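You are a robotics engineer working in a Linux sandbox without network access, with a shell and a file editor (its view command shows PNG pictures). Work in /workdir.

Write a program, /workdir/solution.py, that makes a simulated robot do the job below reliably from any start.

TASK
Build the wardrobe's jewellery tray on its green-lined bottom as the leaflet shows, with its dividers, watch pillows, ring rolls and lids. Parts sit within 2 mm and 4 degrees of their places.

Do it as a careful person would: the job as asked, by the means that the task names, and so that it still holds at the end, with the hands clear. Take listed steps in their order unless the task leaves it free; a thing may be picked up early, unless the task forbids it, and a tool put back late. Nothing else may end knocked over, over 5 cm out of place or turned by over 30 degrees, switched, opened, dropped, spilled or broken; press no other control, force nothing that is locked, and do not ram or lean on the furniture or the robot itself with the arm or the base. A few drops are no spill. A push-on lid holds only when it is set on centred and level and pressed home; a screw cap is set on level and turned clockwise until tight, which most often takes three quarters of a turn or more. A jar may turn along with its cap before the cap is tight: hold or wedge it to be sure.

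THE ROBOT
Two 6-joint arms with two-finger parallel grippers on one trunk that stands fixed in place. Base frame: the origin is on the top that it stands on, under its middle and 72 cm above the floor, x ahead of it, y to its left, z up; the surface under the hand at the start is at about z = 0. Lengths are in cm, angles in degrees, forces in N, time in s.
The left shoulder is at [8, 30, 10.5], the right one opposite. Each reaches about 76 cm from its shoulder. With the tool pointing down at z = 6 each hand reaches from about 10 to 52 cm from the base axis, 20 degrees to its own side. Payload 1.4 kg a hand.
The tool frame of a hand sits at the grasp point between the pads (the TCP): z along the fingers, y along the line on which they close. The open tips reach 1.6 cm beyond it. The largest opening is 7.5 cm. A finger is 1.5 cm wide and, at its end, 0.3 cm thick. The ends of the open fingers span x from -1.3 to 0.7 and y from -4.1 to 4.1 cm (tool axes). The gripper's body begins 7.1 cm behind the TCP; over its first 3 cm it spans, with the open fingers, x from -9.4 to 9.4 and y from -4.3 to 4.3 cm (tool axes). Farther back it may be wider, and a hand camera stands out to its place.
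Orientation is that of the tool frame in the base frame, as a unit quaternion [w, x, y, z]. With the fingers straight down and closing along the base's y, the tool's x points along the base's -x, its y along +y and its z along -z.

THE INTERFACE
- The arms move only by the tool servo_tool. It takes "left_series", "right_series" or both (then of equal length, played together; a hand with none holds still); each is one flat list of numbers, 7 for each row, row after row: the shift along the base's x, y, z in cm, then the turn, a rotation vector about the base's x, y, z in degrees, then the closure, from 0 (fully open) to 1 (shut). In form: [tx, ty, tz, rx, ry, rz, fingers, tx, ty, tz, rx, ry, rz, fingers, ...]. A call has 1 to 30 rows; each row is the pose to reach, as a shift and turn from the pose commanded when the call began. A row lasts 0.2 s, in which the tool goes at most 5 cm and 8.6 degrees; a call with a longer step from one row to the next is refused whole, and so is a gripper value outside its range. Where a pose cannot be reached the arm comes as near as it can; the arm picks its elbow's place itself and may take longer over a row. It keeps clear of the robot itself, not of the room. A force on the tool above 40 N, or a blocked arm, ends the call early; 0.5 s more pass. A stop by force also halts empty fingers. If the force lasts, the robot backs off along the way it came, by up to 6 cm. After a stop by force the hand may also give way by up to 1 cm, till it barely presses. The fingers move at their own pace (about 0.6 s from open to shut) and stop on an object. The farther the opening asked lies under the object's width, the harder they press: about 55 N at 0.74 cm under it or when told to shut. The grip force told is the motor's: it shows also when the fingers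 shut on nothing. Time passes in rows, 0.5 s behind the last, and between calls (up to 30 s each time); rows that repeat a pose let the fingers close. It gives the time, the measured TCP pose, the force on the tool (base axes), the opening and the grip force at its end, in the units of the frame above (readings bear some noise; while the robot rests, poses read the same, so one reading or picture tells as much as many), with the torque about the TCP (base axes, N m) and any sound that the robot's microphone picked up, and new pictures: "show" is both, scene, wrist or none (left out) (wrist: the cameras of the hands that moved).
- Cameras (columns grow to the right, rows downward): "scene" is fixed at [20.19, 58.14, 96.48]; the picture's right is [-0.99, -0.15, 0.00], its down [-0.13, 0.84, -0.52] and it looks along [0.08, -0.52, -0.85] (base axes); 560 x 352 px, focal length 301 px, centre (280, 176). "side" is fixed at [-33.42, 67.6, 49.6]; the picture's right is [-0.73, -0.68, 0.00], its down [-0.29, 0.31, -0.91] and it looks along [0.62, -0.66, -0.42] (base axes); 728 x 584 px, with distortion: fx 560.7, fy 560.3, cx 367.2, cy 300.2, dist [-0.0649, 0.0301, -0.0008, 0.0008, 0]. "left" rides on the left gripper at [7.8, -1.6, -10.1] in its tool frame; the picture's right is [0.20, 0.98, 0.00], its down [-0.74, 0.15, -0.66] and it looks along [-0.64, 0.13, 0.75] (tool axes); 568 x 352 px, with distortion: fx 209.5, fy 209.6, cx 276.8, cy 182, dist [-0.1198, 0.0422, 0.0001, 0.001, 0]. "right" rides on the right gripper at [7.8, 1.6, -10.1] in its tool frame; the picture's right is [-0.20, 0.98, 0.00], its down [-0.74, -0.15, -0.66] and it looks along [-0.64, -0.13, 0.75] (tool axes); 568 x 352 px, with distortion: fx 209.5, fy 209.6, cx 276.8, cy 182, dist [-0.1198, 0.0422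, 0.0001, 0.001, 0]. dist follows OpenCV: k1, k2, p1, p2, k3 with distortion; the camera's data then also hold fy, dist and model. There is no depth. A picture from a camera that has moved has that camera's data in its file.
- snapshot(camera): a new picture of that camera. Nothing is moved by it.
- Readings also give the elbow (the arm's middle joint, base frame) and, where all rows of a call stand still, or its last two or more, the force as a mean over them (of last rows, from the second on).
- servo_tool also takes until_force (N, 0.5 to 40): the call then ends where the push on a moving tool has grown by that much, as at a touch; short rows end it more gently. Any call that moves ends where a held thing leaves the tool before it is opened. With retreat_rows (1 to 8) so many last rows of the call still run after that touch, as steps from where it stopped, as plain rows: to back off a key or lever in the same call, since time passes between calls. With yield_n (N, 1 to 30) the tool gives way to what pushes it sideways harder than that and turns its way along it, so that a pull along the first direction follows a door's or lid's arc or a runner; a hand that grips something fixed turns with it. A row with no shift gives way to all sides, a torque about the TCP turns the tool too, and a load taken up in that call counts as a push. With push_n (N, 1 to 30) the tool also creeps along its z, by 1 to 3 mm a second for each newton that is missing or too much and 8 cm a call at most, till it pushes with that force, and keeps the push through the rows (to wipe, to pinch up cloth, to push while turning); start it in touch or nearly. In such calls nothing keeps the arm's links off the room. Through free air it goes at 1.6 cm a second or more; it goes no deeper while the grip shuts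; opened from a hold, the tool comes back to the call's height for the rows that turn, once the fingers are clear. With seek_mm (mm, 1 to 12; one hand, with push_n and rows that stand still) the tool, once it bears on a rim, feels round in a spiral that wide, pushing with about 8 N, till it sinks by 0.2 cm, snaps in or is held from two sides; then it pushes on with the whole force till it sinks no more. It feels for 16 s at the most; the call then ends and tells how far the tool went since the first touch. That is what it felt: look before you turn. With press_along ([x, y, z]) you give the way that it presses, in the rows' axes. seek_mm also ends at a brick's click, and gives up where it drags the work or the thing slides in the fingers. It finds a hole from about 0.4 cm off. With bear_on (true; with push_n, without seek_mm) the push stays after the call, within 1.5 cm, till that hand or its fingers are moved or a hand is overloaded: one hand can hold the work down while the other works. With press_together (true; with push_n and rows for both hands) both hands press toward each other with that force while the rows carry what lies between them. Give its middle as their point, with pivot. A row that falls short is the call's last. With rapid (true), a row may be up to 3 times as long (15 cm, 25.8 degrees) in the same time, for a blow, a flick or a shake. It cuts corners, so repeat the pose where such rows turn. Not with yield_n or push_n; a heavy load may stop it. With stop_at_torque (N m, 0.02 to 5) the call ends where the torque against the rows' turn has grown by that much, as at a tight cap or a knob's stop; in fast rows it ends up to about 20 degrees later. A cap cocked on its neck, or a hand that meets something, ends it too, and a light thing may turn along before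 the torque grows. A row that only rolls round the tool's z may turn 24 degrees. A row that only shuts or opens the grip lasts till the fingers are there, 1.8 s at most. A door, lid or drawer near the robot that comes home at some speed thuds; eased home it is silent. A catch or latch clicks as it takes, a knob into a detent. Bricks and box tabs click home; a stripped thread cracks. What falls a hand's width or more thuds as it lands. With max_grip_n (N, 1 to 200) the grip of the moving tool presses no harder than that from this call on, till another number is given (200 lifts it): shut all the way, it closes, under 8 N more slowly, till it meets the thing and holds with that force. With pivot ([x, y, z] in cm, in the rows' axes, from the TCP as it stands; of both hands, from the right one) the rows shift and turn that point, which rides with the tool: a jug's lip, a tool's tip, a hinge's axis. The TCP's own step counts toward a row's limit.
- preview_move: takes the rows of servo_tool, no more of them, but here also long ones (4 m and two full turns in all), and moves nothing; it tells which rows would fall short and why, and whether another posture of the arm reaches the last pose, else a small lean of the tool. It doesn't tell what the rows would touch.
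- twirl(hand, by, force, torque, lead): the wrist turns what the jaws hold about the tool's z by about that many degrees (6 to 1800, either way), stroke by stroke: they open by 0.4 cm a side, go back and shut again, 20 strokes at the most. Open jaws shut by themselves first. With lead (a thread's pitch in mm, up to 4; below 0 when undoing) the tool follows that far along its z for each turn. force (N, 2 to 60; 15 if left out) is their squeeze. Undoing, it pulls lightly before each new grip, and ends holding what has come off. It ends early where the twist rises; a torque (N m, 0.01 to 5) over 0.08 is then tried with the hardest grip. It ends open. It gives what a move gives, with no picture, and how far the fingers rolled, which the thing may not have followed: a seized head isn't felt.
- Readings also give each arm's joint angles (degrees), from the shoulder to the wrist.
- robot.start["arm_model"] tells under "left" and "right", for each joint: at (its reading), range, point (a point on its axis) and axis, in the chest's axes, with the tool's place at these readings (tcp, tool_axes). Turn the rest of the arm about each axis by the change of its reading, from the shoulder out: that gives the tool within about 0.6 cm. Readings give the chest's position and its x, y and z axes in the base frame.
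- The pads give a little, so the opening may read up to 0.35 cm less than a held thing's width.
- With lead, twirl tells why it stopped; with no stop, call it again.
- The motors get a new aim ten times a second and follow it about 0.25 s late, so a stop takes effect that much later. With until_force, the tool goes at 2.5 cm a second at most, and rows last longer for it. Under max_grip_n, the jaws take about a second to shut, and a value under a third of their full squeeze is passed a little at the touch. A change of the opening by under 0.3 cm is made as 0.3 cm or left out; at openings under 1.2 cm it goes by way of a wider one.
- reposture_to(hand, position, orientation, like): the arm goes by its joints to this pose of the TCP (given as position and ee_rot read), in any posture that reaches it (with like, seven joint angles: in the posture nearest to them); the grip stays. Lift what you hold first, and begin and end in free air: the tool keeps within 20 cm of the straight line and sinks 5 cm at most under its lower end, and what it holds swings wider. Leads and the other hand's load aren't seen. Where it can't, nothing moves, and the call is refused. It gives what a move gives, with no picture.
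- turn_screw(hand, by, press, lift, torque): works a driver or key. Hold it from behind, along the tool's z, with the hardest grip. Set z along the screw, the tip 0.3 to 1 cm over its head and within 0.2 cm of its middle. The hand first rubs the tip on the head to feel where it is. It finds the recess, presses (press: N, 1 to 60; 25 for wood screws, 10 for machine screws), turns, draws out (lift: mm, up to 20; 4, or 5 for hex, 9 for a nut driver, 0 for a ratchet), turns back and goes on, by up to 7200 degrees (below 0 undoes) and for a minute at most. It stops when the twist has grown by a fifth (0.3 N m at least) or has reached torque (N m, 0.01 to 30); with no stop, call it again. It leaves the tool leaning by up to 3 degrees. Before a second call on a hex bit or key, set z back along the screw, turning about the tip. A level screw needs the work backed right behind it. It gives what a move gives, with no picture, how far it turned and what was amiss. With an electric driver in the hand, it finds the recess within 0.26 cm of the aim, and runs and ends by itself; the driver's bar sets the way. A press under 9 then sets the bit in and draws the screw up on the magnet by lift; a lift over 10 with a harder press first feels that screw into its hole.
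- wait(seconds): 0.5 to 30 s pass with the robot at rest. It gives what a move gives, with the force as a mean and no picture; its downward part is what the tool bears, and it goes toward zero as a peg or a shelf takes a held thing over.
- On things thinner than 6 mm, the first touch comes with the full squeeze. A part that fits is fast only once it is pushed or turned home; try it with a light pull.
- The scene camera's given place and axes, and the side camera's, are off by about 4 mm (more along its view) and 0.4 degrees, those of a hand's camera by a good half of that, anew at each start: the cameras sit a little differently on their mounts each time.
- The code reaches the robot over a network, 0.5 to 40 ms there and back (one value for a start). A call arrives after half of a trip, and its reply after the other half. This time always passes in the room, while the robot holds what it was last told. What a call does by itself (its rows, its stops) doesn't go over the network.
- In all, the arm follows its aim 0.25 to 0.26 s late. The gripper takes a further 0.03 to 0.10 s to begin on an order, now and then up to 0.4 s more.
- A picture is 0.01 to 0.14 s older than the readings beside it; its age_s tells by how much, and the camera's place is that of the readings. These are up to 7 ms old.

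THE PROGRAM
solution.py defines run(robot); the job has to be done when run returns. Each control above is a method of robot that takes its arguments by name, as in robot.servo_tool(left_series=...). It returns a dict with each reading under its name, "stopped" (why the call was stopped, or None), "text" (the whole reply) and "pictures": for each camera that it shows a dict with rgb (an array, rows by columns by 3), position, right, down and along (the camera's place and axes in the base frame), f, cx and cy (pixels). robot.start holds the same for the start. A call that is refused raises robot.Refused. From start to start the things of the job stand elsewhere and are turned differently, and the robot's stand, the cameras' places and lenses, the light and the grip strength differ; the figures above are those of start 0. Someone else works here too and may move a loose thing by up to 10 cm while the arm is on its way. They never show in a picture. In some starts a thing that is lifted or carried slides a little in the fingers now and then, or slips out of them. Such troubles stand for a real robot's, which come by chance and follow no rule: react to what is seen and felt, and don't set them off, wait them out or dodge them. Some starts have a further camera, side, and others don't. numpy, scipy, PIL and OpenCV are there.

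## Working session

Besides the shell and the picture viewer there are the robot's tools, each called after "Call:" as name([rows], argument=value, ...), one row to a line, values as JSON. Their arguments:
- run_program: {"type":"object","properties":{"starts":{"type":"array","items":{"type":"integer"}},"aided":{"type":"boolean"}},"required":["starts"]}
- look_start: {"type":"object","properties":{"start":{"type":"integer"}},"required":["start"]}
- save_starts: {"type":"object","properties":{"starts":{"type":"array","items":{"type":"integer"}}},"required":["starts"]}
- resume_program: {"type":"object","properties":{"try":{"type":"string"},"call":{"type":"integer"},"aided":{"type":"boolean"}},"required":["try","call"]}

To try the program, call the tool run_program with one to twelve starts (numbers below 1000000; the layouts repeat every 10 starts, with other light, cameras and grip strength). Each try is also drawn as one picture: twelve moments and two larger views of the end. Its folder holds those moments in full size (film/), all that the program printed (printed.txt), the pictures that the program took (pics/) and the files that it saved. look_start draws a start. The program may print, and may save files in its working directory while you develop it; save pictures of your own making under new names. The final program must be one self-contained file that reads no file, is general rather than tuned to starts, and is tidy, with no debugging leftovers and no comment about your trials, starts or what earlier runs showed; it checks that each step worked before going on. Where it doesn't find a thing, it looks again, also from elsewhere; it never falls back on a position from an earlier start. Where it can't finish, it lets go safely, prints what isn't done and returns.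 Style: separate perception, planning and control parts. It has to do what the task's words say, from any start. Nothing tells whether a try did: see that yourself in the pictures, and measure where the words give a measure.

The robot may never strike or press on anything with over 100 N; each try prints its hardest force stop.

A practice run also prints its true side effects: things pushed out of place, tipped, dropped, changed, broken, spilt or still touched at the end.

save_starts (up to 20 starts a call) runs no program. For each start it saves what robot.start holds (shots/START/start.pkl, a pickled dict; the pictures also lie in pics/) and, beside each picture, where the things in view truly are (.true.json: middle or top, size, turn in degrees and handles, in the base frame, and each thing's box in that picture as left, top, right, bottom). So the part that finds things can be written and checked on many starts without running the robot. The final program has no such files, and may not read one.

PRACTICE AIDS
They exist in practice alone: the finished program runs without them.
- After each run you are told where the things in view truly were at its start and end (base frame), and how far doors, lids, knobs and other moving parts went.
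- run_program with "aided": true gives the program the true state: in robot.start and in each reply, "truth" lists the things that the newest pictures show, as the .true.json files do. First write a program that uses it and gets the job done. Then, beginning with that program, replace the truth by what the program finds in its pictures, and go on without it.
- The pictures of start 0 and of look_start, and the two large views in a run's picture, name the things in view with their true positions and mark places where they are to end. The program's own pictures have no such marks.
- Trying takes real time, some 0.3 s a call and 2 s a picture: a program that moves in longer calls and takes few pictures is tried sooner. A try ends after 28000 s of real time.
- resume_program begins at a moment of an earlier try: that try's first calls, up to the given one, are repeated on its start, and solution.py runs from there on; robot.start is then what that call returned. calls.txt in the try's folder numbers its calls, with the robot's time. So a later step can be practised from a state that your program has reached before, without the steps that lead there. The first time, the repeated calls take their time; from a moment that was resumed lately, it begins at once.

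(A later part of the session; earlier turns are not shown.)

```bash
cd /workdir && wc -l src/*.py && ls runs | tail -20 && cat src/70_job.py
```

```text
   115 src/00_head.py
   205 src/10_kit.py
   125 src/20_arm_model.py
   222 src/30_pictures.py
   427 src/35_tracker.py
   374 src/40_finder.py
   170 src/50_planner.py
   238 src/55_route.py
   173 src/60_arm.py
   197 src/65_fitting.py
   306 src/70_job.py
  2552 total
015_start52
015_start53
015_start54
015_start55
015_start56
015_start57
015_start58
015_start59
016_start60
016_start61
016_start62
016_start63
016_start65
017_start60
018_start64
018_start66
018_start67
018_start68
018_start69
018_start75


# ======================================================================================
# Control: looking around
# ======================================================================================

# Points on the robot's left whose surroundings, with those on its right, cover the arms' reach.
LOOKOUTS = np.array([(14, 54, 0), (40, 42, 0), (42, 12, 0), (14, 12, 0)], float)


class Scout:
    """Moves the cameras about for the finder."""

    def __init__(self, robot, planner, arms):
        self.robot, self.planner, self.arms = robot, planner, arms
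        self.tracker, self.finder = planner.tracker, Finder(planner.tracker)
        self.visited = []

    def fixed_views(self):
        for arm in self.arms.values():
            arm.park()
        return [snapshot(self.robot, self.tracker, camera)
                for camera in self.tracker.cameras if camera not in SIDES]

    def look(self, side, target, radius, lowest, unlike):
        self.arms[other_side(side)].park()
        self.arms[side].travel(self.planner.viewpoint(side, target, radius, lowest, unlike))
        return self.arms[side].view()

    def tour(self, targets, radius, lowest):
        """A view of each point, by the nearer hand and from where it has not lately looked."""
        views = []
        for target in targets:
            views.append(self.look(SIDES[int(target[Y] < 0)], target, radius, lowest, self.visited))
            self.visited = self.visited[-11:] + [views[-1].pose[:3, 3]]
        return views

    def tour_of_table(self):
        targets = np.vstack([LOOKOUTS, LOOKOUTS * (1, -1, 1)])
        on_table = cell_values(ndimage.binary_dilation(self.finder.table, iterations=20), targets)
        return self.tour(targets[on_table], 12, 18)

    def survey(self):
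        """Finds everything for the first time."""
        views = [self.tracker.view(*item) for item in self.robot.start['pictures'].items()]
        for arm in self.arms.values():
            arm.travel(np.r_[arm.hand.joints[0], RAISED[1:]])
        views += self.fixed_views()
        self.finder.glance(views)
        views += self.tour_of_table()
        self.finder.first_look(views)
        self.finder.take_stock(views, [AT_REST])
        self.finder.glance(views)
        if self.tracker.lost(*KIT, *HOLDERS):
            self.finder.take_stock(views[-8:] + self.tour_of_table(), [AT_REST])

    def search(self, point):
        """Finds out what has changed around a point, and looks elsewhere for what is gone."""
        views = []
        for more in (lambda: self.tour([point * (1, 1, 0)] * 3, 11, 14) + self.fixed_views(),
                     self.tour_of_table):
            views += more()
            self.finder.sift(views, .5)
            if self.tracker.lost(*KIT, *HOLDERS):
                self.finder.take_stock(views, [AT_REST, TUMBLED])
            if not self.tracker.lost(*KIT):
                break


# ======================================================================================
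# Control: the job
# ======================================================================================

MOST_STEPS, MOST_TROUBLES = 120, 25


class Builder:
    """Does, step by step, whatever brings the tray nearer to being done."""

    def __init__(self, robot):
        self.robot, self.tracker = robot, Tracker(robot.start)
        self.planner = Planner(self.tracker)
        self.arms = {side: Arm(robot, self.planner, side) for side in SIDES}
        self.scout = Scout(robot, self.planner, self.arms)
        self.finder = self.scout.finder
        self.focus, self.pressed = self.tracker.tray, set()
        self.troubles, self.setbacks, self.upset = 0, 0, False

    def jobs(self):
        """The kinds and places that are still empty, in the leaflet's order."""
        return [(kind, place) for kind, places in PLACES.items() for place in places
                if not any(body.place is not None and norm((body.place - place)[:3, 3]) < .1
                           for body in self.tracker.all(kind))]

    def route(self, kind):
        places = [place for wanted, place in self.jobs() if wanted == kind]
        return Route(self.planner, self.finder.bare_table, kind, places)

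    def confirm(self, arm, body, amounts):
        """Makes sure that a part is where it is thought to be. Tells whether it also lies the
        way round that it was thought to."""
        view = arm.view()
        if self.tracker.refit(view, body, amounts)[body].poor:
            if not body.parent:
                self.tracker.lose(body)
            raise Trouble(f'the {body.kind} is not where it was')
        return not (body.kind in BOARDS and body.parent is not self.tracker.tray
                    and self.finder.turn_right(body, [view]))

    def reach_for(self, arm, body, grasp):
        """Brings the open fingers round a part, unless it proves to lie another way round."""
        arm.opening, self.focus = grasp.opening, body
        before = grasp.pose @ shift(z=-5 if body.is_held else -grasp.depth)
        arm.travel_over(body.pose @ before, () if body.is_held else (5, 3.5, 2, 1))
        if not self.confirm(arm, body, (.05, .4) if body.parent else (.4, 1.2)):
            return False
        for goal, tolerance in ((before, .4), (grasp.pose, .15)):
            for _ in range(3):
                arm.settle_at(body.pose @ goal)
                if not self.confirm(arm, body, (.02, .4)):
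                    arm.withdraw(4)
                    return False
                if norm((inv(arm.hand.pose) @ body.pose @ goal)[:2, 3]) < tolerance:
                    break
        return True

    def take(self, side, body, grasp):
        arm = self.arms[side]
        self.arms[other_side(side)].park()
        if self.reach_for(arm, body, grasp):
            arm.close_on(body, grasp)
            arm.take_over(body)
            arm.lift()
            arm.check_hold()

    def stand(self, arm, spot):
        """Sets a held part down on the table."""
        body = arm.load
        arm.travel_over(spot @ inv(body.value), (5, 3.5, 2.2))
        arm.check_hold()
        arm.settle_at(shift(z=.8) @ spot @ inv(body.value))
        arm.check_hold(.02)
        arm.ease_to(shift(z=-.4) @ spot @ inv(body.value), .3, 4, touching=True)
        arm.let_go(None, arm.grasp.opening - arm.grasp.width)
        feet = apply(inv(spot), spot[:3, 3] * (1, 1, 0) + grid((-2, 2), (-2, 2), (0,)))
        self.tracker.constrain(body, None, feet, Z, 0, .1)
        arm.withdraw(arm.grasp.depth + 1)
        self.confirm(arm, body, (.1, .5))

    def hand_over(self, giver, offer, grasp):
        body, taker = giver.load, self.arms[other_side(giver.side)]
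        giver.travel_over(offer @ inv(body.value), ())
        giver.settle_at(giver.aim())
        giver.check_hold()
        if self.reach_for(taker, body, grasp):
            taker.close_on(body, grasp)
            taker.take_over(body)
            giver.grip(giver.grasp.opening)
            giver.withdraw(5)
            taker.check_hold()

    def put_aside(self, arm):
        """Sets a held part down wherever there is room."""
        body = arm.load
        spot = self.route(body.kind).spot(arm.side, body, arm.grasp._replace(pose=inv(body.value)), True)
        self.stand(arm, arm.taken_from if spot is None else spot)

    def fit(self, arm, seat):
        body = arm.load
        (BoardFitting if body.kind in BOARDS else BlockFitting)(arm, seat).run()
        if body.kind not in CUSHIONS:
            self.inspect(arm, body)
        self.setbacks = 0

    def inspect(self, arm, body):
        """Looks from another side whether a part, and all the others, sit in their places."""
        tracker = self.tracker
        view = self.scout.look(arm.side, (body.middle + tracker.tray.middle) / 2, 7, 12,
                               [tracker.cameras[arm.side].pose[:3, 3]])
        tracker.unsettle(tracker.tray, .05)
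        for part, seen in tracker.refit(view, body, (0, .3, .8)).items():
            unseen = seen.expected > 15 and (seen.poor if part is body else seen.share < .15)
            if part.parent is tracker.tray and part.kind not in CUSHIONS \
                    and (unseen or tracker.seat_of(part) is None):
                tracker.unsettle(part, .3)
                raise Trouble(f'a {part.kind} does not sit in its place')

    def press(self, body):
        """Presses a cushion home, by the arm that is at hand if it can."""
        route = Route(self.planner, None, body.kind, [body.place])
        options = [(grasp.cost + 3 * arm.is_parked(), side, grasp) for side, arm in self.arms.items()
                   for grasp in route.fitting[side][:1]]
        if options:
            _, side, grasp = min(options, key=lambda option: option[0])
            seat = next(route.fittings(side, [grasp]))[1]
            self.tracker.put(body, seat, [.03] * 3 + [.3] * 3, self.tracker.tray)
            self.arms[other_side(side)].park()
            body.place, self.focus = seat, body
            if not press_home(self.arms[side], body, grasp):
                self.tracker.lose(body)
                raise Trouble(f'a {body.kind} does not lie in its cell')
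        self.pressed.add(body)

    def advance(self, arm, kind):
        """Brings a held part one step nearer to its place, or sets it down to take it anew."""
        body = arm.load
        self.arms[other_side(arm.side)].park()
        step = body.kind == kind and arm.setbacks < 2 and self.route(kind).next_step(
            arm.side, body, arm.grasp._replace(pose=inv(body.value)))
        if not step:
            self.setbacks += 1
            self.put_aside(arm)
        elif step.action == STAND:
            self.stand(arm, step.pose)
        elif step.action == PASS:
            self.hand_over(arm, step.pose, step.grasp)
        else:
            self.fit(arm, step.pose)

    def pull_tray(self):
        """Pulls the tray by one of its walls to where the arms reach its empty places."""
        plan = plan_pull(self.planner, self.finder.table, self.jobs()) \
            or plan_pull(self.planner, self.finder.table, self.jobs()[:1])
        if not plan:
            raise Trouble('the tray is out of reach')
        side, wall, grasp, step = plan
        arm, tray = self.arms[side], self.tracker.tray
        self.arms[other_side(side)].park()
        self.reach_for(arm, wall, grasp)
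        arm.close_on(wall, grasp)
        start, count = arm.aim(), 1 + int(norm(step) / 3)
        self.tracker.attach(tray, arm.hand, np.zeros(6))
        try:
            for share in np.linspace(0, 1, count + 1)[1:]:
                arm.ease_to(pose(share * step) @ start, .3, 3, touching=True)
                self.tracker.loosen(tray.slot, [.2, .2, .2, 1, 1, 1])
                self.confirm(arm, wall, (.03, .3))
        finally:
            arm.let_go(None, 1.5)
        arm.withdraw(4)
        self.confirm(arm, wall, (.03, .3))

    def recover(self):
        """Gets the hands clear and finds out how things lie now."""
        point = self.focus.middle if self.focus.known else self.tracker.tray.middle
        for arm in sorted(self.arms.values(), key=lambda arm: arm.load is not None):
            arm.setbacks += 1
            arm.get_clear()
        self.scout.search(point)
        self.upset = False

    def unpressed(self):
        cushions = [body for body in self.tracker.bodies
                    if body.kind in CUSHIONS and body.place is not None]
        self.pressed &= set(cushions)
        return [body for body in cushions if body not in self.pressed]

    def step(self):
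        loaded = [arm for arm in self.arms.values() if arm.load]
        if self.unpressed() and not loaded:
            return self.press(self.unpressed()[0])
        kind = self.jobs()[0][0]
        loose = [body for body in self.tracker.all(kind) if body.place is None]
        if not self.tracker.tray.known or not (loaded or loose):
            raise Trouble(f'a {kind if self.tracker.tray.known else BOTTOM} is missing')
        if loaded:
            self.advance(loaded[0], kind)
        elif not self.route(kind).is_open():
            self.pull_tray()
        elif pick := self.route(kind).pick(loose, 2 * self.setbacks):
            self.take(*pick)
        else:
            raise Trouble(f'no {kind} is within reach')

    def build(self):
        for _ in range(MOST_STEPS):
            try:
                if self.upset:
                    self.recover()
                self.tracker.note_places()
                if not self.jobs() and not self.unpressed():
                    return
                self.step()
            except Exception as trouble:
                print(f'Trouble: {trouble}.')
                self.troubles, self.setbacks, self.upset = self.troubles + 1, self.setbacks + 1, True
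                if self.troubles > MOST_TROUBLES:
                    return

    def clear_away(self):
        """Leaves the hands empty and out of the way."""
        for arm in self.arms.values():
            for action in (arm.get_clear, lambda: arm.load and self.put_aside(arm), arm.park):
                try:
                    action()
                except Exception as trouble:
                    print(f'Trouble: {trouble}.')


def run(robot):
    builder = Builder(robot)
    builder.scout.survey()
    builder.build()
    builder.clear_away()
    undone = [kind for kind, _ in builder.jobs()]
    print(f'Not in place: {", ".join(undone)}.' if undone else 'The tray is built.')
```

```bash
cd /workdir && cat src/65_fitting.py
```

```text
# ======================================================================================
# Control: leading a held part into its seat
# ======================================================================================

# The boards whose grooves take the ends of a board.
MATES = {SHORT_WALL: LONG_WALL, LONG_DIVIDER: SHORT_WALL, SHORT_DIVIDER: LONG_WALL}


def sway(count, radius):
    """Circles, as complex numbers, of ten rows each; they swell at first and die away at last."""
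    rows = np.arange(count)
    return radius * np.interp(rows, (0, 5, count - 8, count - 1), (0, 1, 1, 0)) \
        * np.exp(.2j * np.pi * rows)


class Fitting:
    """What fitting a board and fitting a block have in common."""

    def __init__(self, arm, seat):
        self.arm, self.seat, self.tracker = arm, seat, arm.tracker
        self.body, self.entry = arm.load, ENTRY[arm.load.kind]

    def arrive(self, T):
        """Carries the part over the tray and makes sure that the tray is still there."""
        tray = self.tracker.tray
        self.arm.travel_over(T, (2, 1))
        self.tracker.unsettle(tray, .1)
        support = self.arm.check_hold()
        if pooled([support[body] for body in support if tray in (body, body.parent)]).share < .45:
            self.tracker.unsettle(tray, 1)
            raise Trouble('the tray is not where it was')

    def hover(self, tool, times):
        for _ in range(times):
            self.arm.settle_at(tool())
            self.arm.check_hold(.01)

    def push(self, poses):
        self.arm.lead(poses)
        self.tracker.unsettle(self.tracker.tray, .04)
        self.arm.check_hold(.03)

    def repeat(self, attempt, times):
        """Makes ever bolder attempts until one works."""
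        if not any(attempt(boldness) for boldness in range(times)):
            raise Trouble(f'the {self.body.kind} does not go in')

    def finish(self):
        """Lets the part go; it is expected to lie in its seat then."""
        arm, tray = self.arm, self.tracker.tray
        arm.ease_to(arm.hand.pose, rows_to_settle=3, touching=True)
        arm.let_go(tray, 1)
        spread = [.06, .06, .04] + [6 / self.body.shape.size[X]] * 3
        self.tracker.put(self.body, self.seat, np.multiply(spread, 1 + (self.body.kind in CUSHIONS)), tray)
        arm.withdraw(4)


class BoardFitting(Fitting):
    """Starts the end of a board that the camera sees, then the other, and pushes it home. An
    end that meets the rim of its groove or the top of its pin is swayed until it sinks."""

    def __init__(self, arm, seat):
        super().__init__(arm, seat)
        self.on_pins = self.body.kind == LONG_WALL
        self.near = np.sign(self.body.value[X, X])
        self.half = PINS[-1, X] if self.on_pins else self.body.shape.size[X] / 2
        self.slope, self.short = (.8, 0) if self.on_pins else (1.4, -.15)

    def target(self):
        """The seat in the base frame, moved to where the grooves for it have come to be."""
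        seat = self.seat
        mates = [b for b in self.tracker.all(MATES.get(self.body.kind)) if b.place is not None]
        if mates:
            ends = apply(seat, grid((-self.half, self.half), (0,), (self.entry,)))
            mates = [min(mates, key=lambda b: norm(b.place[:3, 3] - end)) for end in ends]
            a, b = (apply(mate.value @ inv(mate.place), end) for mate, end in zip(mates, ends))
            seat = flat(*(a + b)[:2] / 2, seat[Z, 3], np.degrees(np.arctan2(*(b - a)[1::-1])))
        return self.tracker.tray.pose @ seat

    def tool(self, depths, along=0, across=(0, 0)):
        """The tool's pose at which the near and the far end are so deep in, and so far aside."""
        tilt, yaw = (np.degrees(np.arcsin(self.near * (a - b) / 2 / self.half))
                     for a, b in (depths, across))
        part = shift(self.near * (self.half + along), across[0], self.entry - depths[0]) \
            @ turn(Z, yaw) @ turn(Y, tilt) @ shift(-self.near * self.half)
        return self.target() @ part @ inv(self.body.value)

    def dipped(self, depth, aside=0j):
        """The tool's pose with the near end at a depth, and the far end held higher."""
        return self.tool((depth, depth - self.slope), self.short + self.on_pins * aside.real,
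                         (aside.imag, aside.imag))

    def depths(self):
        """How deep the near and the far end are in."""
        ends = grid((self.near * self.half, -self.near * self.half), (0,), (0,))
        return self.entry - apply(inv(self.target()) @ self.body.pose, ends)[:, Z]

    def near_end_is_in(self):
        return self.depths()[0] > (.35 if self.on_pins else .65)

    def start_near_end(self, boldness):
        self.hover(lambda: self.dipped(-.7), 2)
        count = 29 if boldness == 0 else 56
        depths = np.interp(np.linspace(0, 1, count), (0, .1, .8, 1),
                           (-.7, -.2, .7, 1 if self.on_pins else 1.4))
        self.push([self.dipped(*row) for row in zip(depths, sway(count, .1 + .16 * boldness))])
        return self.near_end_is_in()

    def start_far_end(self, boldness):
        """In grooves the near end is kept against the back of its own, so that the far end clears."""
        if not self.near_end_is_in():
            self.repeat(self.start_near_end, 5)
        depths = np.interp(np.linspace(0, 1, 56), (0, .1, .7, 1),
                           (-.6, -.3, .8, 1.3 if self.on_pins else 1.9))
        aside = sway(56, .22 + .2 * boldness)
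        along = np.interp(depths, (-.6, -.3, .6, 1), (self.short, *[.3 + .1 * boldness] * 2, 0)) \
            + np.interp(depths, (.6, 1), (0, .7)) * aside.real
        self.push([self.tool((max(d, .8 if self.on_pins else 1), d), a * (not self.on_pins), (0, s))
                   for d, a, s in zip(depths, along, aside.imag)])
        return self.depths().min() > (.4 if self.on_pins else 1.2)

    def push_home(self, boldness):
        """The board is home at its full depth, or near that once it goes no deeper."""
        before, beyond = self.depths().min(), self.entry + .8 + .5 * boldness
        depths = np.r_[np.linspace(before - .2, beyond, 12 + int(3 * self.entry)), [beyond] * 4]
        self.push([self.tool((d, d), s.real, (s.imag, s.imag))
                   for d, s in zip(depths, sway(len(depths), .08 + .15 * boldness))])
        after = self.depths().min()
        return after > self.entry - (.45 if boldness and after < before + .08 else .15)

    def run(self):
        self.arrive(self.dipped(-1.3))
        self.repeat(self.start_far_end, 4)
        self.repeat(self.push_home, 4)
        self.finish()


class BlockFitting(Fitting):
    """Lowers a cushion or a lid into its cell."""

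    def tool(self, height, x=0, y=0):
        return self.tracker.tray.pose @ self.seat @ shift(x, y, height) @ inv(self.body.value)

    def height(self):
        """How far the highest corner of the part's underside is above its seat."""
        corners = self.body.shape.corners()[::2]
        return apply(inv(self.tracker.tray.pose @ self.seat) @ self.body.pose, corners)[:, Z].max()

    def lower_cushion(self, boldness):
        """A cushion goes down until the fingers reach the dividers, and slides the rest."""
        release = RELEASE[self.body.kind]
        heights = np.interp(np.arange(29), (0, 25), (self.entry + .5, release - .9 - .4 * boldness))
        self.push([self.tool(h, s.real, s.imag) for h, s in zip(heights, sway(29, .1 + .17 * boldness))])
        return self.height() < release + .5 + .15 * boldness

    def lower_lid(self, boldness):
        """A lid passes the wall's top with room, then goes down along the wall."""
        to_wall = np.sign(self.seat[:2, 3] @ self.seat[:2, Y])
        heights = np.interp(np.linspace(0, 1, 56), (0, .15, .3, .85, 1), (self.entry + .5, .9, .65, -.3, -.7))
        across = to_wall * np.interp(heights, (.7, .9), (.2 + .1 * boldness, -.25))
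        along = sway(56, .15 + .17 * boldness).real
        self.push([self.tool(*row) for row in zip(heights, along, across)])
        return self.height() < .25

    def lower(self, boldness):
        self.hover(lambda: self.tool(self.entry + .5), 2)
        return self.lower_lid(boldness) if self.body.kind == LID else self.lower_cushion(boldness)

    def run(self):
        self.arrive(self.tool(self.entry + 1.3))
        self.repeat(self.lower, 4)
        self.finish()


def press_home(arm, body, grasp):
    """Presses on a cushion in its cell with the shut fingers, which are set as for a grasp. Tells
    whether they find its top where it belongs."""
    tracker, tool = arm.tracker, body.place @ grasp.pose
    tool[Z, 3] += FLOOR + body.shape.size[Z] - apply(tool, finger_points(0))[:, Z].min()

    def height():
        tracker.refit(arm.view(), tracker.tray, (.03, .3))
        return (inv(tracker.tray.pose) @ arm.hand.pose - tool)[Z, 3]

    arm.opening = 0
    arm.travel_over(tracker.tray.pose @ shift(z=2.8) @ tool, (2, 1))
    height()
    arm.settle_at(tracker.tray.pose @ shift(z=2.8) @ tool)
    height()
    for beyond in (1.2, 2.2, 3.2):
        arm.ease_to(tracker.tray.pose @ shift(z=-beyond) @ tool, .3, 4, touching=True)
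        if (found := height()) < .35:
            break
    arm.ease_to(tracker.tray.pose @ shift(z=3) @ tool)
    return abs(found) < .7
```

```bash
cd /workdir && cat src/00_head.py src/10_kit.py src/60_arm.py
```

```text
"""Builds the jewellery tray with two arms.

The file has four parts: models (geometry, the kit, the arms), perception (finding and
tracking things in the pictures), planning (grasps and paths) and control (the moves
and the job). Lengths are in cm, angles in degrees, and poses are 4 x 4 matrices.
"""
import itertools
from collections import namedtuple
from functools import cache, cached_property
from types import SimpleNamespace

import cv2
import numpy as np
from scipy import ndimage
from scipy.spatial import ConvexHull
from scipy.spatial.distance import cdist
from scipy.spatial.transform import Rotation

SIDES = ('left', 'right')
X, Y, Z = range(3)
norm = np.linalg.norm


class Trouble(Exception):
    """A step did not work out."""


def other_side(side):
    return SIDES[1 - SIDES.index(side)]


# ======================================================================================
# Models: poses
# ======================================================================================

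def rot(vector):
    return cv2.Rodrigues(np.radians(np.asarray(vector, float)))[0]


def rotvec(matrix):
    return Rotation.from_matrix(matrix).as_rotvec(degrees=True)


def pose(position=(0, 0, 0), rotation=np.eye(3)):
    T = np.eye(4)
    T[:3, :3], T[:3, 3] = rotation, position
    return T


def shift(x=0, y=0, z=0):
    return pose((x, y, z))


def turn(axis, angles):
    """The rotation about one axis, for one angle or for an array of them."""
    angles = np.radians(angles)
    i, j = (axis + 1) % 3, (axis + 2) % 3
    T = np.zeros(np.shape(angles) + (4, 4))
    T[..., axis, axis] = T[..., 3, 3] = 1
    T[..., i, i] = T[..., j, j] = np.cos(angles)
    T[..., j, i] = np.sin(angles)
    T[..., i, j] = -T[..., j, i]
    return T


def flat(x, y, z, yaw):
    return shift(x, y, z) @ turn(Z, yaw)


def inv(T):
    return np.linalg.inv(T)


def apply(T, points):
    return np.asarray(points, float) @ T[:3, :3].T + T[:3, 3]


def apply_each(poses, points):
    return points @ np.swapaxes(poses[..., :3, :3], -1, -2) + poses[..., None, :3, 3]


def nudge(T, step):
    """Shifts a pose and turns it about its own origin, both in its parent's axes."""
    return pose(T[:3, 3] + step[:3], rot(step[3:]) @ T[:3, :3])


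def difference(A, B):
    """The step that nudges pose B onto pose A."""
    return np.r_[A[:3, 3] - B[:3, 3], rotvec(A[:3, :3] @ B[:3, :3].T)]


def between(A, B, shares):
    """Poses on the straight way from A to B."""
    step = difference(B, A)
    return np.array([nudge(A, share * step) for share in shares])


def screws(axes, origin):
    """Turns a nudge in these axes about this origin into a twist about the base origin."""
    return np.block([[axes, np.radians(np.cross(origin, axes.T).T)], [np.zeros((3, 3)), axes]])


def heading(T):
    return np.degrees(np.arctan2(T[1, 0], T[0, 0]))


def is_upright(T):
    return T[Z, Z] > .8


def grid(*axes):
    return np.array(list(itertools.product(*axes)), float)


HALF_TURN = turn(Z, 180)


# ======================================================================================
# Models: the kit
# ======================================================================================

TABLE, WALNUT, GREEN, PINE, RED, CREAM, BRASS, UNKNOWN = range(8)


class Solid:
    """A convex piece of one material; a smooth one has no edges but its outline."""

    def __init__(self, cloud, material, smooth=False):
        hull = ConvexHull(cloud)
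        self.material, self.smooth = material, smooth
        self.cloud = hull.points[hull.vertices]
        self.planes = np.unique(hull.equations.round(5), axis=0)
        self.low, self.high = self.cloud.min(0), self.cloud.max(0)

    def distance(self, points):
        """How far points are outside a box or a wedge; below zero inside."""
        beyond = points @ self.planes[:, :3].T + self.planes[:, 3]
        return norm(np.maximum(beyond, 0), axis=-1) + np.minimum(beyond.max(-1), 0)


def box(x, y, z, material):
    """A box from three ranges; a single number is a size about the origin."""
    return Solid(grid(*[(-r / 2, r / 2) if np.isscalar(r) else r for r in (x, y, z)]), material)


def peg(x, y, rings, material):
    angles = np.linspace(0, 2 * np.pi, 16, endpoint=False)
    return Solid([(x + r * np.cos(a), y + r * np.sin(a), z) for r, z in rings for a in angles],
                 material, smooth=True)


def cushion(size, radius, material):
    corner = np.array([v for v in grid(*[(0, .42, 1)] * 3) if v.max() == 1])
    corner = np.array(size) / 2 - radius + radius * corner / norm(corner, axis=1)[:, None]
    cloud = np.vstack([corner * signs for signs in grid(*[(-1, 1)] * 3)])
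    return Solid(cloud + (0, 0, size[Z] / 2), material, smooth=True)


def between_cuts(length, cuts):
    """What is left of a length after cuts (middle, width) on both sides of its middle."""
    ends = sorted(s * middle + e * width / 2 for middle, width in cuts
                  for s in (-1, 1) for e in (-1, 1))
    ends = [-length / 2, *ends, length / 2]
    return list(zip(ends[::2], ends[1::2]))


class Shape:
    """Solids that form one thing, and fewer that bound it for the arms to keep clear of."""

    def __init__(self, solids, bounds=None):
        self.solids = solids
        self.low = np.min([s.low for s in solids], 0)
        self.high = np.max([s.high for s in solids], 0)
        self.size, self.middle = self.high - self.low, (self.high + self.low) / 2
        self.bounds = bounds or [box(*zip(self.low, self.high), UNKNOWN)]

    def distance(self, points):
        return np.min([bound.distance(points) for bound in self.bounds], 0)

    @cached_property
    def edges(self, spacing=.3):
        """Rows of point and step along those edges that the joined boxes still have."""
        boxes = [s for s in self.solids if len(s.cloud) == 8 and s.material != UNKNOWN]
        rows = [np.zeros((0, 6))]
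        for solid, axis, corner in itertools.product(boxes, range(3), grid((0, 1), (0, 1))):
            size, across = solid.high - solid.low, [(axis + 1) % 3, (axis + 2) % 3]
            if size[axis] < .2:
                continue
            count = max(2, int(size[axis] / spacing))
            step = np.eye(3)[axis] * size[axis] / count
            points = solid.low + np.outer(np.arange(count) + .5, step)
            points[:, across] += corner * size[across]
            around = np.full((4, count), -1)
            for materials, side in zip(around, ((-1, -1), (1, -1), (1, 1), (-1, 1))):
                probe = points.copy()
                probe[:, across] += .004 * np.array(side)
                for other in boxes:
                    materials[((probe > other.low) & (probe < other.high)).all(1)] = other.material
            a, b, c, d = around
            level = ((a == b) & (c == d)) | ((a == d) & (b == c))
            rows.append(np.c_[points, np.tile(step, (count, 1))][~level & (around.min(0) < 0)])
        return np.unique(np.vstack(rows).round(4), axis=0)

    def corners(self):
        return grid(*zip(self.low, self.high))

    @cached_property
    def skin(self):
        """Points on the edges of the bounding box."""
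        corners = self.corners()
        return np.vstack([np.linspace(a, b, 2 + int(norm(a - b) / 1.2))
                          for a, b in itertools.combinations(corners, 2) if (a != b).sum() == 1])


def wall(length, thickness, grooves):
    back, cut, front = -thickness / 2, thickness / 2 - .4, thickness / 2
    return [box(length, (back, cut), (0, 4.5), WALNUT)] + \
        [box(x, (cut, front), (0, 4.5), WALNUT) for x in between_cuts(length, grooves)]


def divider(length, notch_at, whole, notched):
    return [box(length, .6, whole, PINE)] + \
        [box(x, .6, notched, PINE) for x in between_cuts(length, [(notch_at, .68)])]


SLOTS, SLOT_FLOOR = (-6.75, -2.25, 2.25, 6.75), .9


def holder(length):
    """A plate with two combs; the boards stand in them along its x."""
    rails = [sorted(s * np.array([length / 2 - 2.3, length / 2 - .8])) for s in (-1, 1)]
    teeth = between_cuts(17.5, [(y, 1) for y in SLOTS if y > 0])
    plate = box(length, 17.5, (0, .6), PINE)
    return Shape([plate] + [box(x, 17.5, (.6, .9), PINE) for x in rails]
                 + [box(x, y, (.9, 2.1), PINE) for x in rails for y in teeth],
                 bounds=[plate] + [box(x, 17.5, (.6, 2.1), PINE) for x in rails])


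FLOOR, WALL_TOP, DIVIDER_TOP = .9, 5.4, 4.5     # heights in the tray's frame
PINS = grid((-8.5, 8.5), (-8.9, 8.9), (FLOOR + .9,))


def lined_bottom():
    plate, lining = box(27, 19, (0, FLOOR), WALNUT), box(23.7, 16.5, (FLOOR, FLOOR + .04), GREEN)
    pins = [peg(x, y, [(.3, FLOOR), (.3, top - .15), (.18, top)], PINE) for x, y, top in PINS]
    return Shape([plate, lining] + pins,
                 bounds=[plate] + [box(*zip(pin.low, pin.high), PINE) for pin in pins])


BOTTOM, LONG_WALL, SHORT_WALL, LONG_DIVIDER, SHORT_DIVIDER, ROLL, PILLOW, LID = KIT = (
    'bottom', 'long wall', 'short wall', 'long divider', 'short divider', 'ring roll',
    'watch pillow', 'lid')
LONG_HOLDER, SHORT_HOLDER = HOLDERS = 'long holder', 'short holder'
LEAFLET = 'leaflet'
BOARDS = (LONG_WALL, SHORT_WALL, LONG_DIVIDER, SHORT_DIVIDER)
CUSHIONS = (ROLL, PILLOW)
HELD_IN = dict(zip(BOARDS, HOLDERS * 2))

# Each origin is under the thing's middle; x is along its length and grooves face +y.
SHAPES = {kind: Shape(solids) for kind, solids in {
    LONG_WALL: wall(27, 1.2, [(12.4, 1.08), (4.2, .68)]),
    SHORT_WALL: wall(17.32, 1, [(2.9, .68)]),
    LONG_DIVIDER: divider(24.52, 4.2, (0, 1.8), (1.8, 3.6)),
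    SHORT_DIVIDER: divider(17.32, 2.9, (1.8, 3.6), (0, 1.8)),
    ROLL: [cushion((7.6, 2.5, 3.2), .83, RED)],
    PILLOW: [cushion((7.2, 5, 3.8), 1.1, CREAM)],
    LID: [box(7.66, 4.95, (0, .4), WALNUT), box(8.3, 4.95, (.4, 1), WALNUT),
          peg(0, 0, [(.6, 1), (.6, 2.6)], BRASS)],
}.items()}
EASEL = [Solid([(x, y, z) for x in (-21, 21) for y, z in ((-11.75, 0), (11.75, 0), (8, 23.6),
                                                          (11.75, 23.6))], UNKNOWN)]
SHAPES.update({BOTTOM: lined_bottom(), LONG_HOLDER: holder(20), SHORT_HOLDER: holder(14),
               LEAFLET: Shape(EASEL, EASEL)})


def marks(*groups):
    return np.vstack([np.c_[grid(*where), np.tile(normal, (len(grid(*where)), 1))]
                      for *where, normal in groups])


# Points in the grooves, notches and holes that tell which way round a board is, each with the
# normal of its face.
MARKS = {
    LONG_WALL: marks(((-12.4, -4.2, 4.2, 12.4), (.6,), (.7, 2.2, 3.8), (0, 1, 0)),
                     ((-12.4, -4.2, 4.2, 12.4), (.42,), (4.5,), (0, 0, 1)),
                     ((-8.5, 8.5), (-.1, 0, .1), (0,), (0, 0, -1))),
    SHORT_WALL: marks(((-2.9, 2.9), (.5,), (.7, 2.2, 3.8), (0, 1, 0)),
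                      ((-2.9, 2.9), (.32,), (4.5,), (0, 0, 1))),
    LONG_DIVIDER: marks(*[((-4.2, 4.2), (.3 * s,), (2.4, 3), (0, s, 0)) for s in (-1, 1)]),
    SHORT_DIVIDER: marks(*[((-2.9, 2.9), (.3 * s,), (.6, 1.2), (0, s, 0)) for s in (-1, 1)]),
}


def pair(x, y, z, yaw):
    return [flat(x, y, z, yaw), flat(-x, -y, z, yaw + 180)]


# The places in the tray's frame, in the leaflet's order.
PLACES = {
    LONG_WALL: pair(0, -8.9, FLOOR, 0),
    SHORT_WALL: pair(12.4, 0, FLOOR, 90),
    LONG_DIVIDER: pair(0, -2.9, FLOOR, 0),
    SHORT_DIVIDER: pair(4.2, 0, FLOOR, 90),
    ROLL: pair(0, -1.28, FLOOR, 0),
    PILLOW: pair(8.2, 0, FLOOR, 0),
    LID: pair(0, -5.75, DIVIDER_TOP - .4, 0),
}


def seats(kind, places):
    """The poses that a part may have in some places; a wall has its grooves inward."""
    ways = [np.eye(4)] if kind in (LONG_WALL, SHORT_WALL) else [np.eye(4), HALF_TURN]
    return [place @ way for place in places for way in ways]


def seat_of(kind, T):
    """The seat in which a part lies, going by its pose in the tray's frame, or None."""
    corners, slack = SHAPES[kind].corners(), .7 if kind in CUSHIONS else .35
    return next((seat for seat in seats(kind, PLACES[kind])
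                 if norm(apply(T, corners) - apply(seat, corners), axis=1).max() < slack), None)


# ======================================================================================
# Control: one arm
# ======================================================================================

ROW_SHIFT, ROW_TURN = 4.3, 7.5      # the longest step from one row to the next
GRIP_FORCE = {ROLL: 12, PILLOW: 12}

# Shaking the joints by this much from row to row frees them from their friction.
SHAKE = np.array([.6, 1.4, -1.4, .9, .8, .8])


def row_lengths(poses, start):
    """How far poses are from a start, in longest rows."""
    turns = Rotation.from_matrix(poses[:, :3, :3] @ start[:3, :3].T).magnitude()
    return np.maximum(norm(poses[:, :3, 3] - start[:3, 3], axis=1) / ROW_SHIFT,
                      np.degrees(turns) / ROW_TURN)


def snapshot(robot, tracker, camera):
    return tracker.view(camera, robot.snapshot(camera=camera)['pictures'][camera])


class Arm:
    """Moves a tool to where it truly has to be, grips, and looks through its camera."""

    def __init__(self, robot, planner, side):
        self.robot, self.planner, self.side = robot, planner, side
        self.tracker, self.hand = planner.tracker, planner.tracker.hands[side]
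        self.commanded, self.opening = read_pose(robot.start, side), self.hand.opening
        self.grasp, self.taken_from, self.setbacks = None, None, 0

    @property
    def load(self):
        return self.tracker.held_by(self.side)

    def posture(self):
        """The posture last commanded."""
        return self.hand.chain.inverse(self.commanded)

    def aim(self):
        """The true pose that the last command stands for."""
        return self.hand.pose_at(self.posture())

    def play(self, postures, touching=False, **options):
        """Runs through postures, a row for each or more where it takes that."""
        poses, last = [], self.commanded
        for T in self.hand.chain.forward(np.clip(postures, *(self.hand.chain.limits + (.2, -.2)).T)):
            count = int(row_lengths(T[None], last)[0] - 1e-3) + 1
            poses += list(between(last, T, np.linspace(0, 1, count + 1)[1:]))
            last = T
        closure = float(np.clip(1 - self.opening / FULL_OPENING, 0, 1))
        while poses:
            steps = np.array([difference(T, self.commanded) for T in poses[:30]])
            steps = steps[np.cumsum(norm(steps[:, 3:], axis=1) > 120) == 0]
            rows = np.c_[steps, np.full(len(steps), closure)].ravel().tolist()
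            reply = self.robot.servo_tool(**{self.side + '_series': rows}, show='none', **options)
            self.tracker.follow(reply, touching)
            self.commanded, poses = poses[len(steps) - 1], poses[len(steps):]
            if reply['stopped'] or 'out of reach' in reply['text']:
                self.commanded = read_pose(reply, self.side)
                raise Trouble(f'the {self.side} arm was stopped: {reply["stopped"] or "out of reach"}')

    def postures_for(self, poses):
        q, margin = self.planner.reach(self.side, np.asarray(poses))
        if margin.min() < -.8:
            raise Trouble(f'the {self.side} arm does not reach')
        return q

    def travel(self, goal):
        """Goes to a posture by a clear way."""
        way = self.planner.path(self.side, goal)
        poses, last, stops = self.hand.chain.forward(way), self.commanded, []
        while not stops or stops[-1] < len(way) - 1:
            first = stops[-1] + 1 if stops else 0
            pace = min(1, .3 + .25 * len(stops), .3 + .06 * (len(way) - first))
            within = np.cumsum(row_lengths(poses[first:], last) > pace) == 0
            stops.append(first + max(0, within.sum() - 1))
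            last = poses[stops[-1]]
        self.play(way[stops])

    def travel_over(self, T, heights):
        """Goes by a clear way to above a pose, by the first of some heights that it reaches."""
        self.travel(self.postures_for(self.planner.highest(self.side, T, heights)))

    def is_parked(self):
        return np.abs(self.hand.joints - self.planner.rest(self.side)).max() < 5

    def park(self):
        if not self.is_parked():
            self.travel(self.planner.rest(self.side))

    def lead(self, poses, touching=True):
        """Leads the tool through poses, a row for each, with the joints shaken loose."""
        q = self.postures_for(poses)
        swings = np.linspace(*(.7, .4) if touching else (1, .25), len(q)) * (-1) ** np.arange(len(q))
        self.play(np.vstack([q + np.outer(swings, SHAKE), q[-1]]), touching)

    def ease_to(self, T, pace=.8, rows_to_settle=1, touching=False):
        """Goes straight to a pose, by so many cm a row."""
        step = difference(T, self.aim())
        count = 1 + int(max(norm(step[:3]), norm(step[3:]) / 4) / pace)
        shares = np.r_[np.linspace(0, 1, count + 1)[1:], np.ones(rows_to_settle)]
        self.lead(between(self.aim(), T, shares), touching)

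    def settle_at(self, T):
        """Comes to rest at a pose in free air; later commands make up for how far it fell short."""
        self.ease_to(T, rows_to_settle=8)
        self.commanded = self.hand.chain.forward(.4 * self.posture() + .6 * self.hand.joints)

    def lift(self, heights=(7, 6, 5, 3.5, 2.2)):
        self.ease_to(self.planner.highest(self.side, self.aim(), heights))

    def withdraw(self, distance):
        """Draws the fingers back along themselves, as far as the arm allows."""
        self.ease_to(self.planner.first_reached(self.side, [
            self.aim() @ shift(z=-share * distance) for share in (1, .8, .6, .4, 0)]))

    def grip(self, opening, **options):
        self.opening = min(opening, FULL_OPENING)
        self.play([self.posture()] * 4, **options)

    def view(self):
        return snapshot(self.robot, self.tracker, self.side)

    def close_on(self, body, grasp):
        """Grips a part that is between the fingers."""
        soft = body.kind in GRIP_FORCE
        self.grip(0, max_grip_n=GRIP_FORCE.get(body.kind, 200))
        if abs(self.hand.opening - grasp.width + .15) > (.9 if soft else .35):
            raise Trouble(f'the fingers missed the {body.kind}')
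        self.grasp, self.taken_from, self.setbacks = grasp, body.pose, 0

    def take_over(self, body):
        """Takes the gripped part as moving with the hand, and as lying square between the pads."""
        on_knob = body.kind == LID and self.grasp.use != PASS
        self.tracker.attach(body, self.hand, [.1, .5, .05, 5, .5, .5 if on_knob else 4])
        between_pads = [(0, 0, 0), (0, 0, 4)] if on_knob else \
            apply(squared(self.grasp).pose, [(0, 0, 2), (-4, 0, -2), (4, 0, -2)])
        self.tracker.constrain(body, self.hand, between_pads, Y, 0,
                               .08 if body.kind in GRIP_FORCE else .015)
        body.place = None

    def is_empty(self):
        return self.hand.opening < self.grasp.width / 2

    def check_hold(self, slip=.07):
        """Looks how the part lies between the fingers now, where it may have slipped so far."""
        body = self.load
        if self.is_empty():
            raise Trouble(f'the {body.kind} has slipped out')
        support = self.tracker.refit(self.view(), body, (slip, .3, 1))
        if support[body].poor:
            raise Trouble(f'the {body.kind} has shifted in the fingers')
        return support

    def let_go(self, parent, spare):
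        """Opens the fingers by so much; the part then stays with another frame, or with none."""
        self.tracker.attach(self.load, parent, [.1, .1, .2, 1, 1, 1])
        self.grip(self.hand.opening + spare)

    def get_clear(self):
        """Gets out of whatever the hand was at, with its part if it still has it."""
        self.grip(self.opening)
        if self.load and self.is_empty():
            self.tracker.lose(self.load)
        if not self.load and self.opening == 0:
            self.grip(self.hand.opening + 1)
        if self.load:
            self.lift()
        elif not self.is_parked():
            self.withdraw(4)
```

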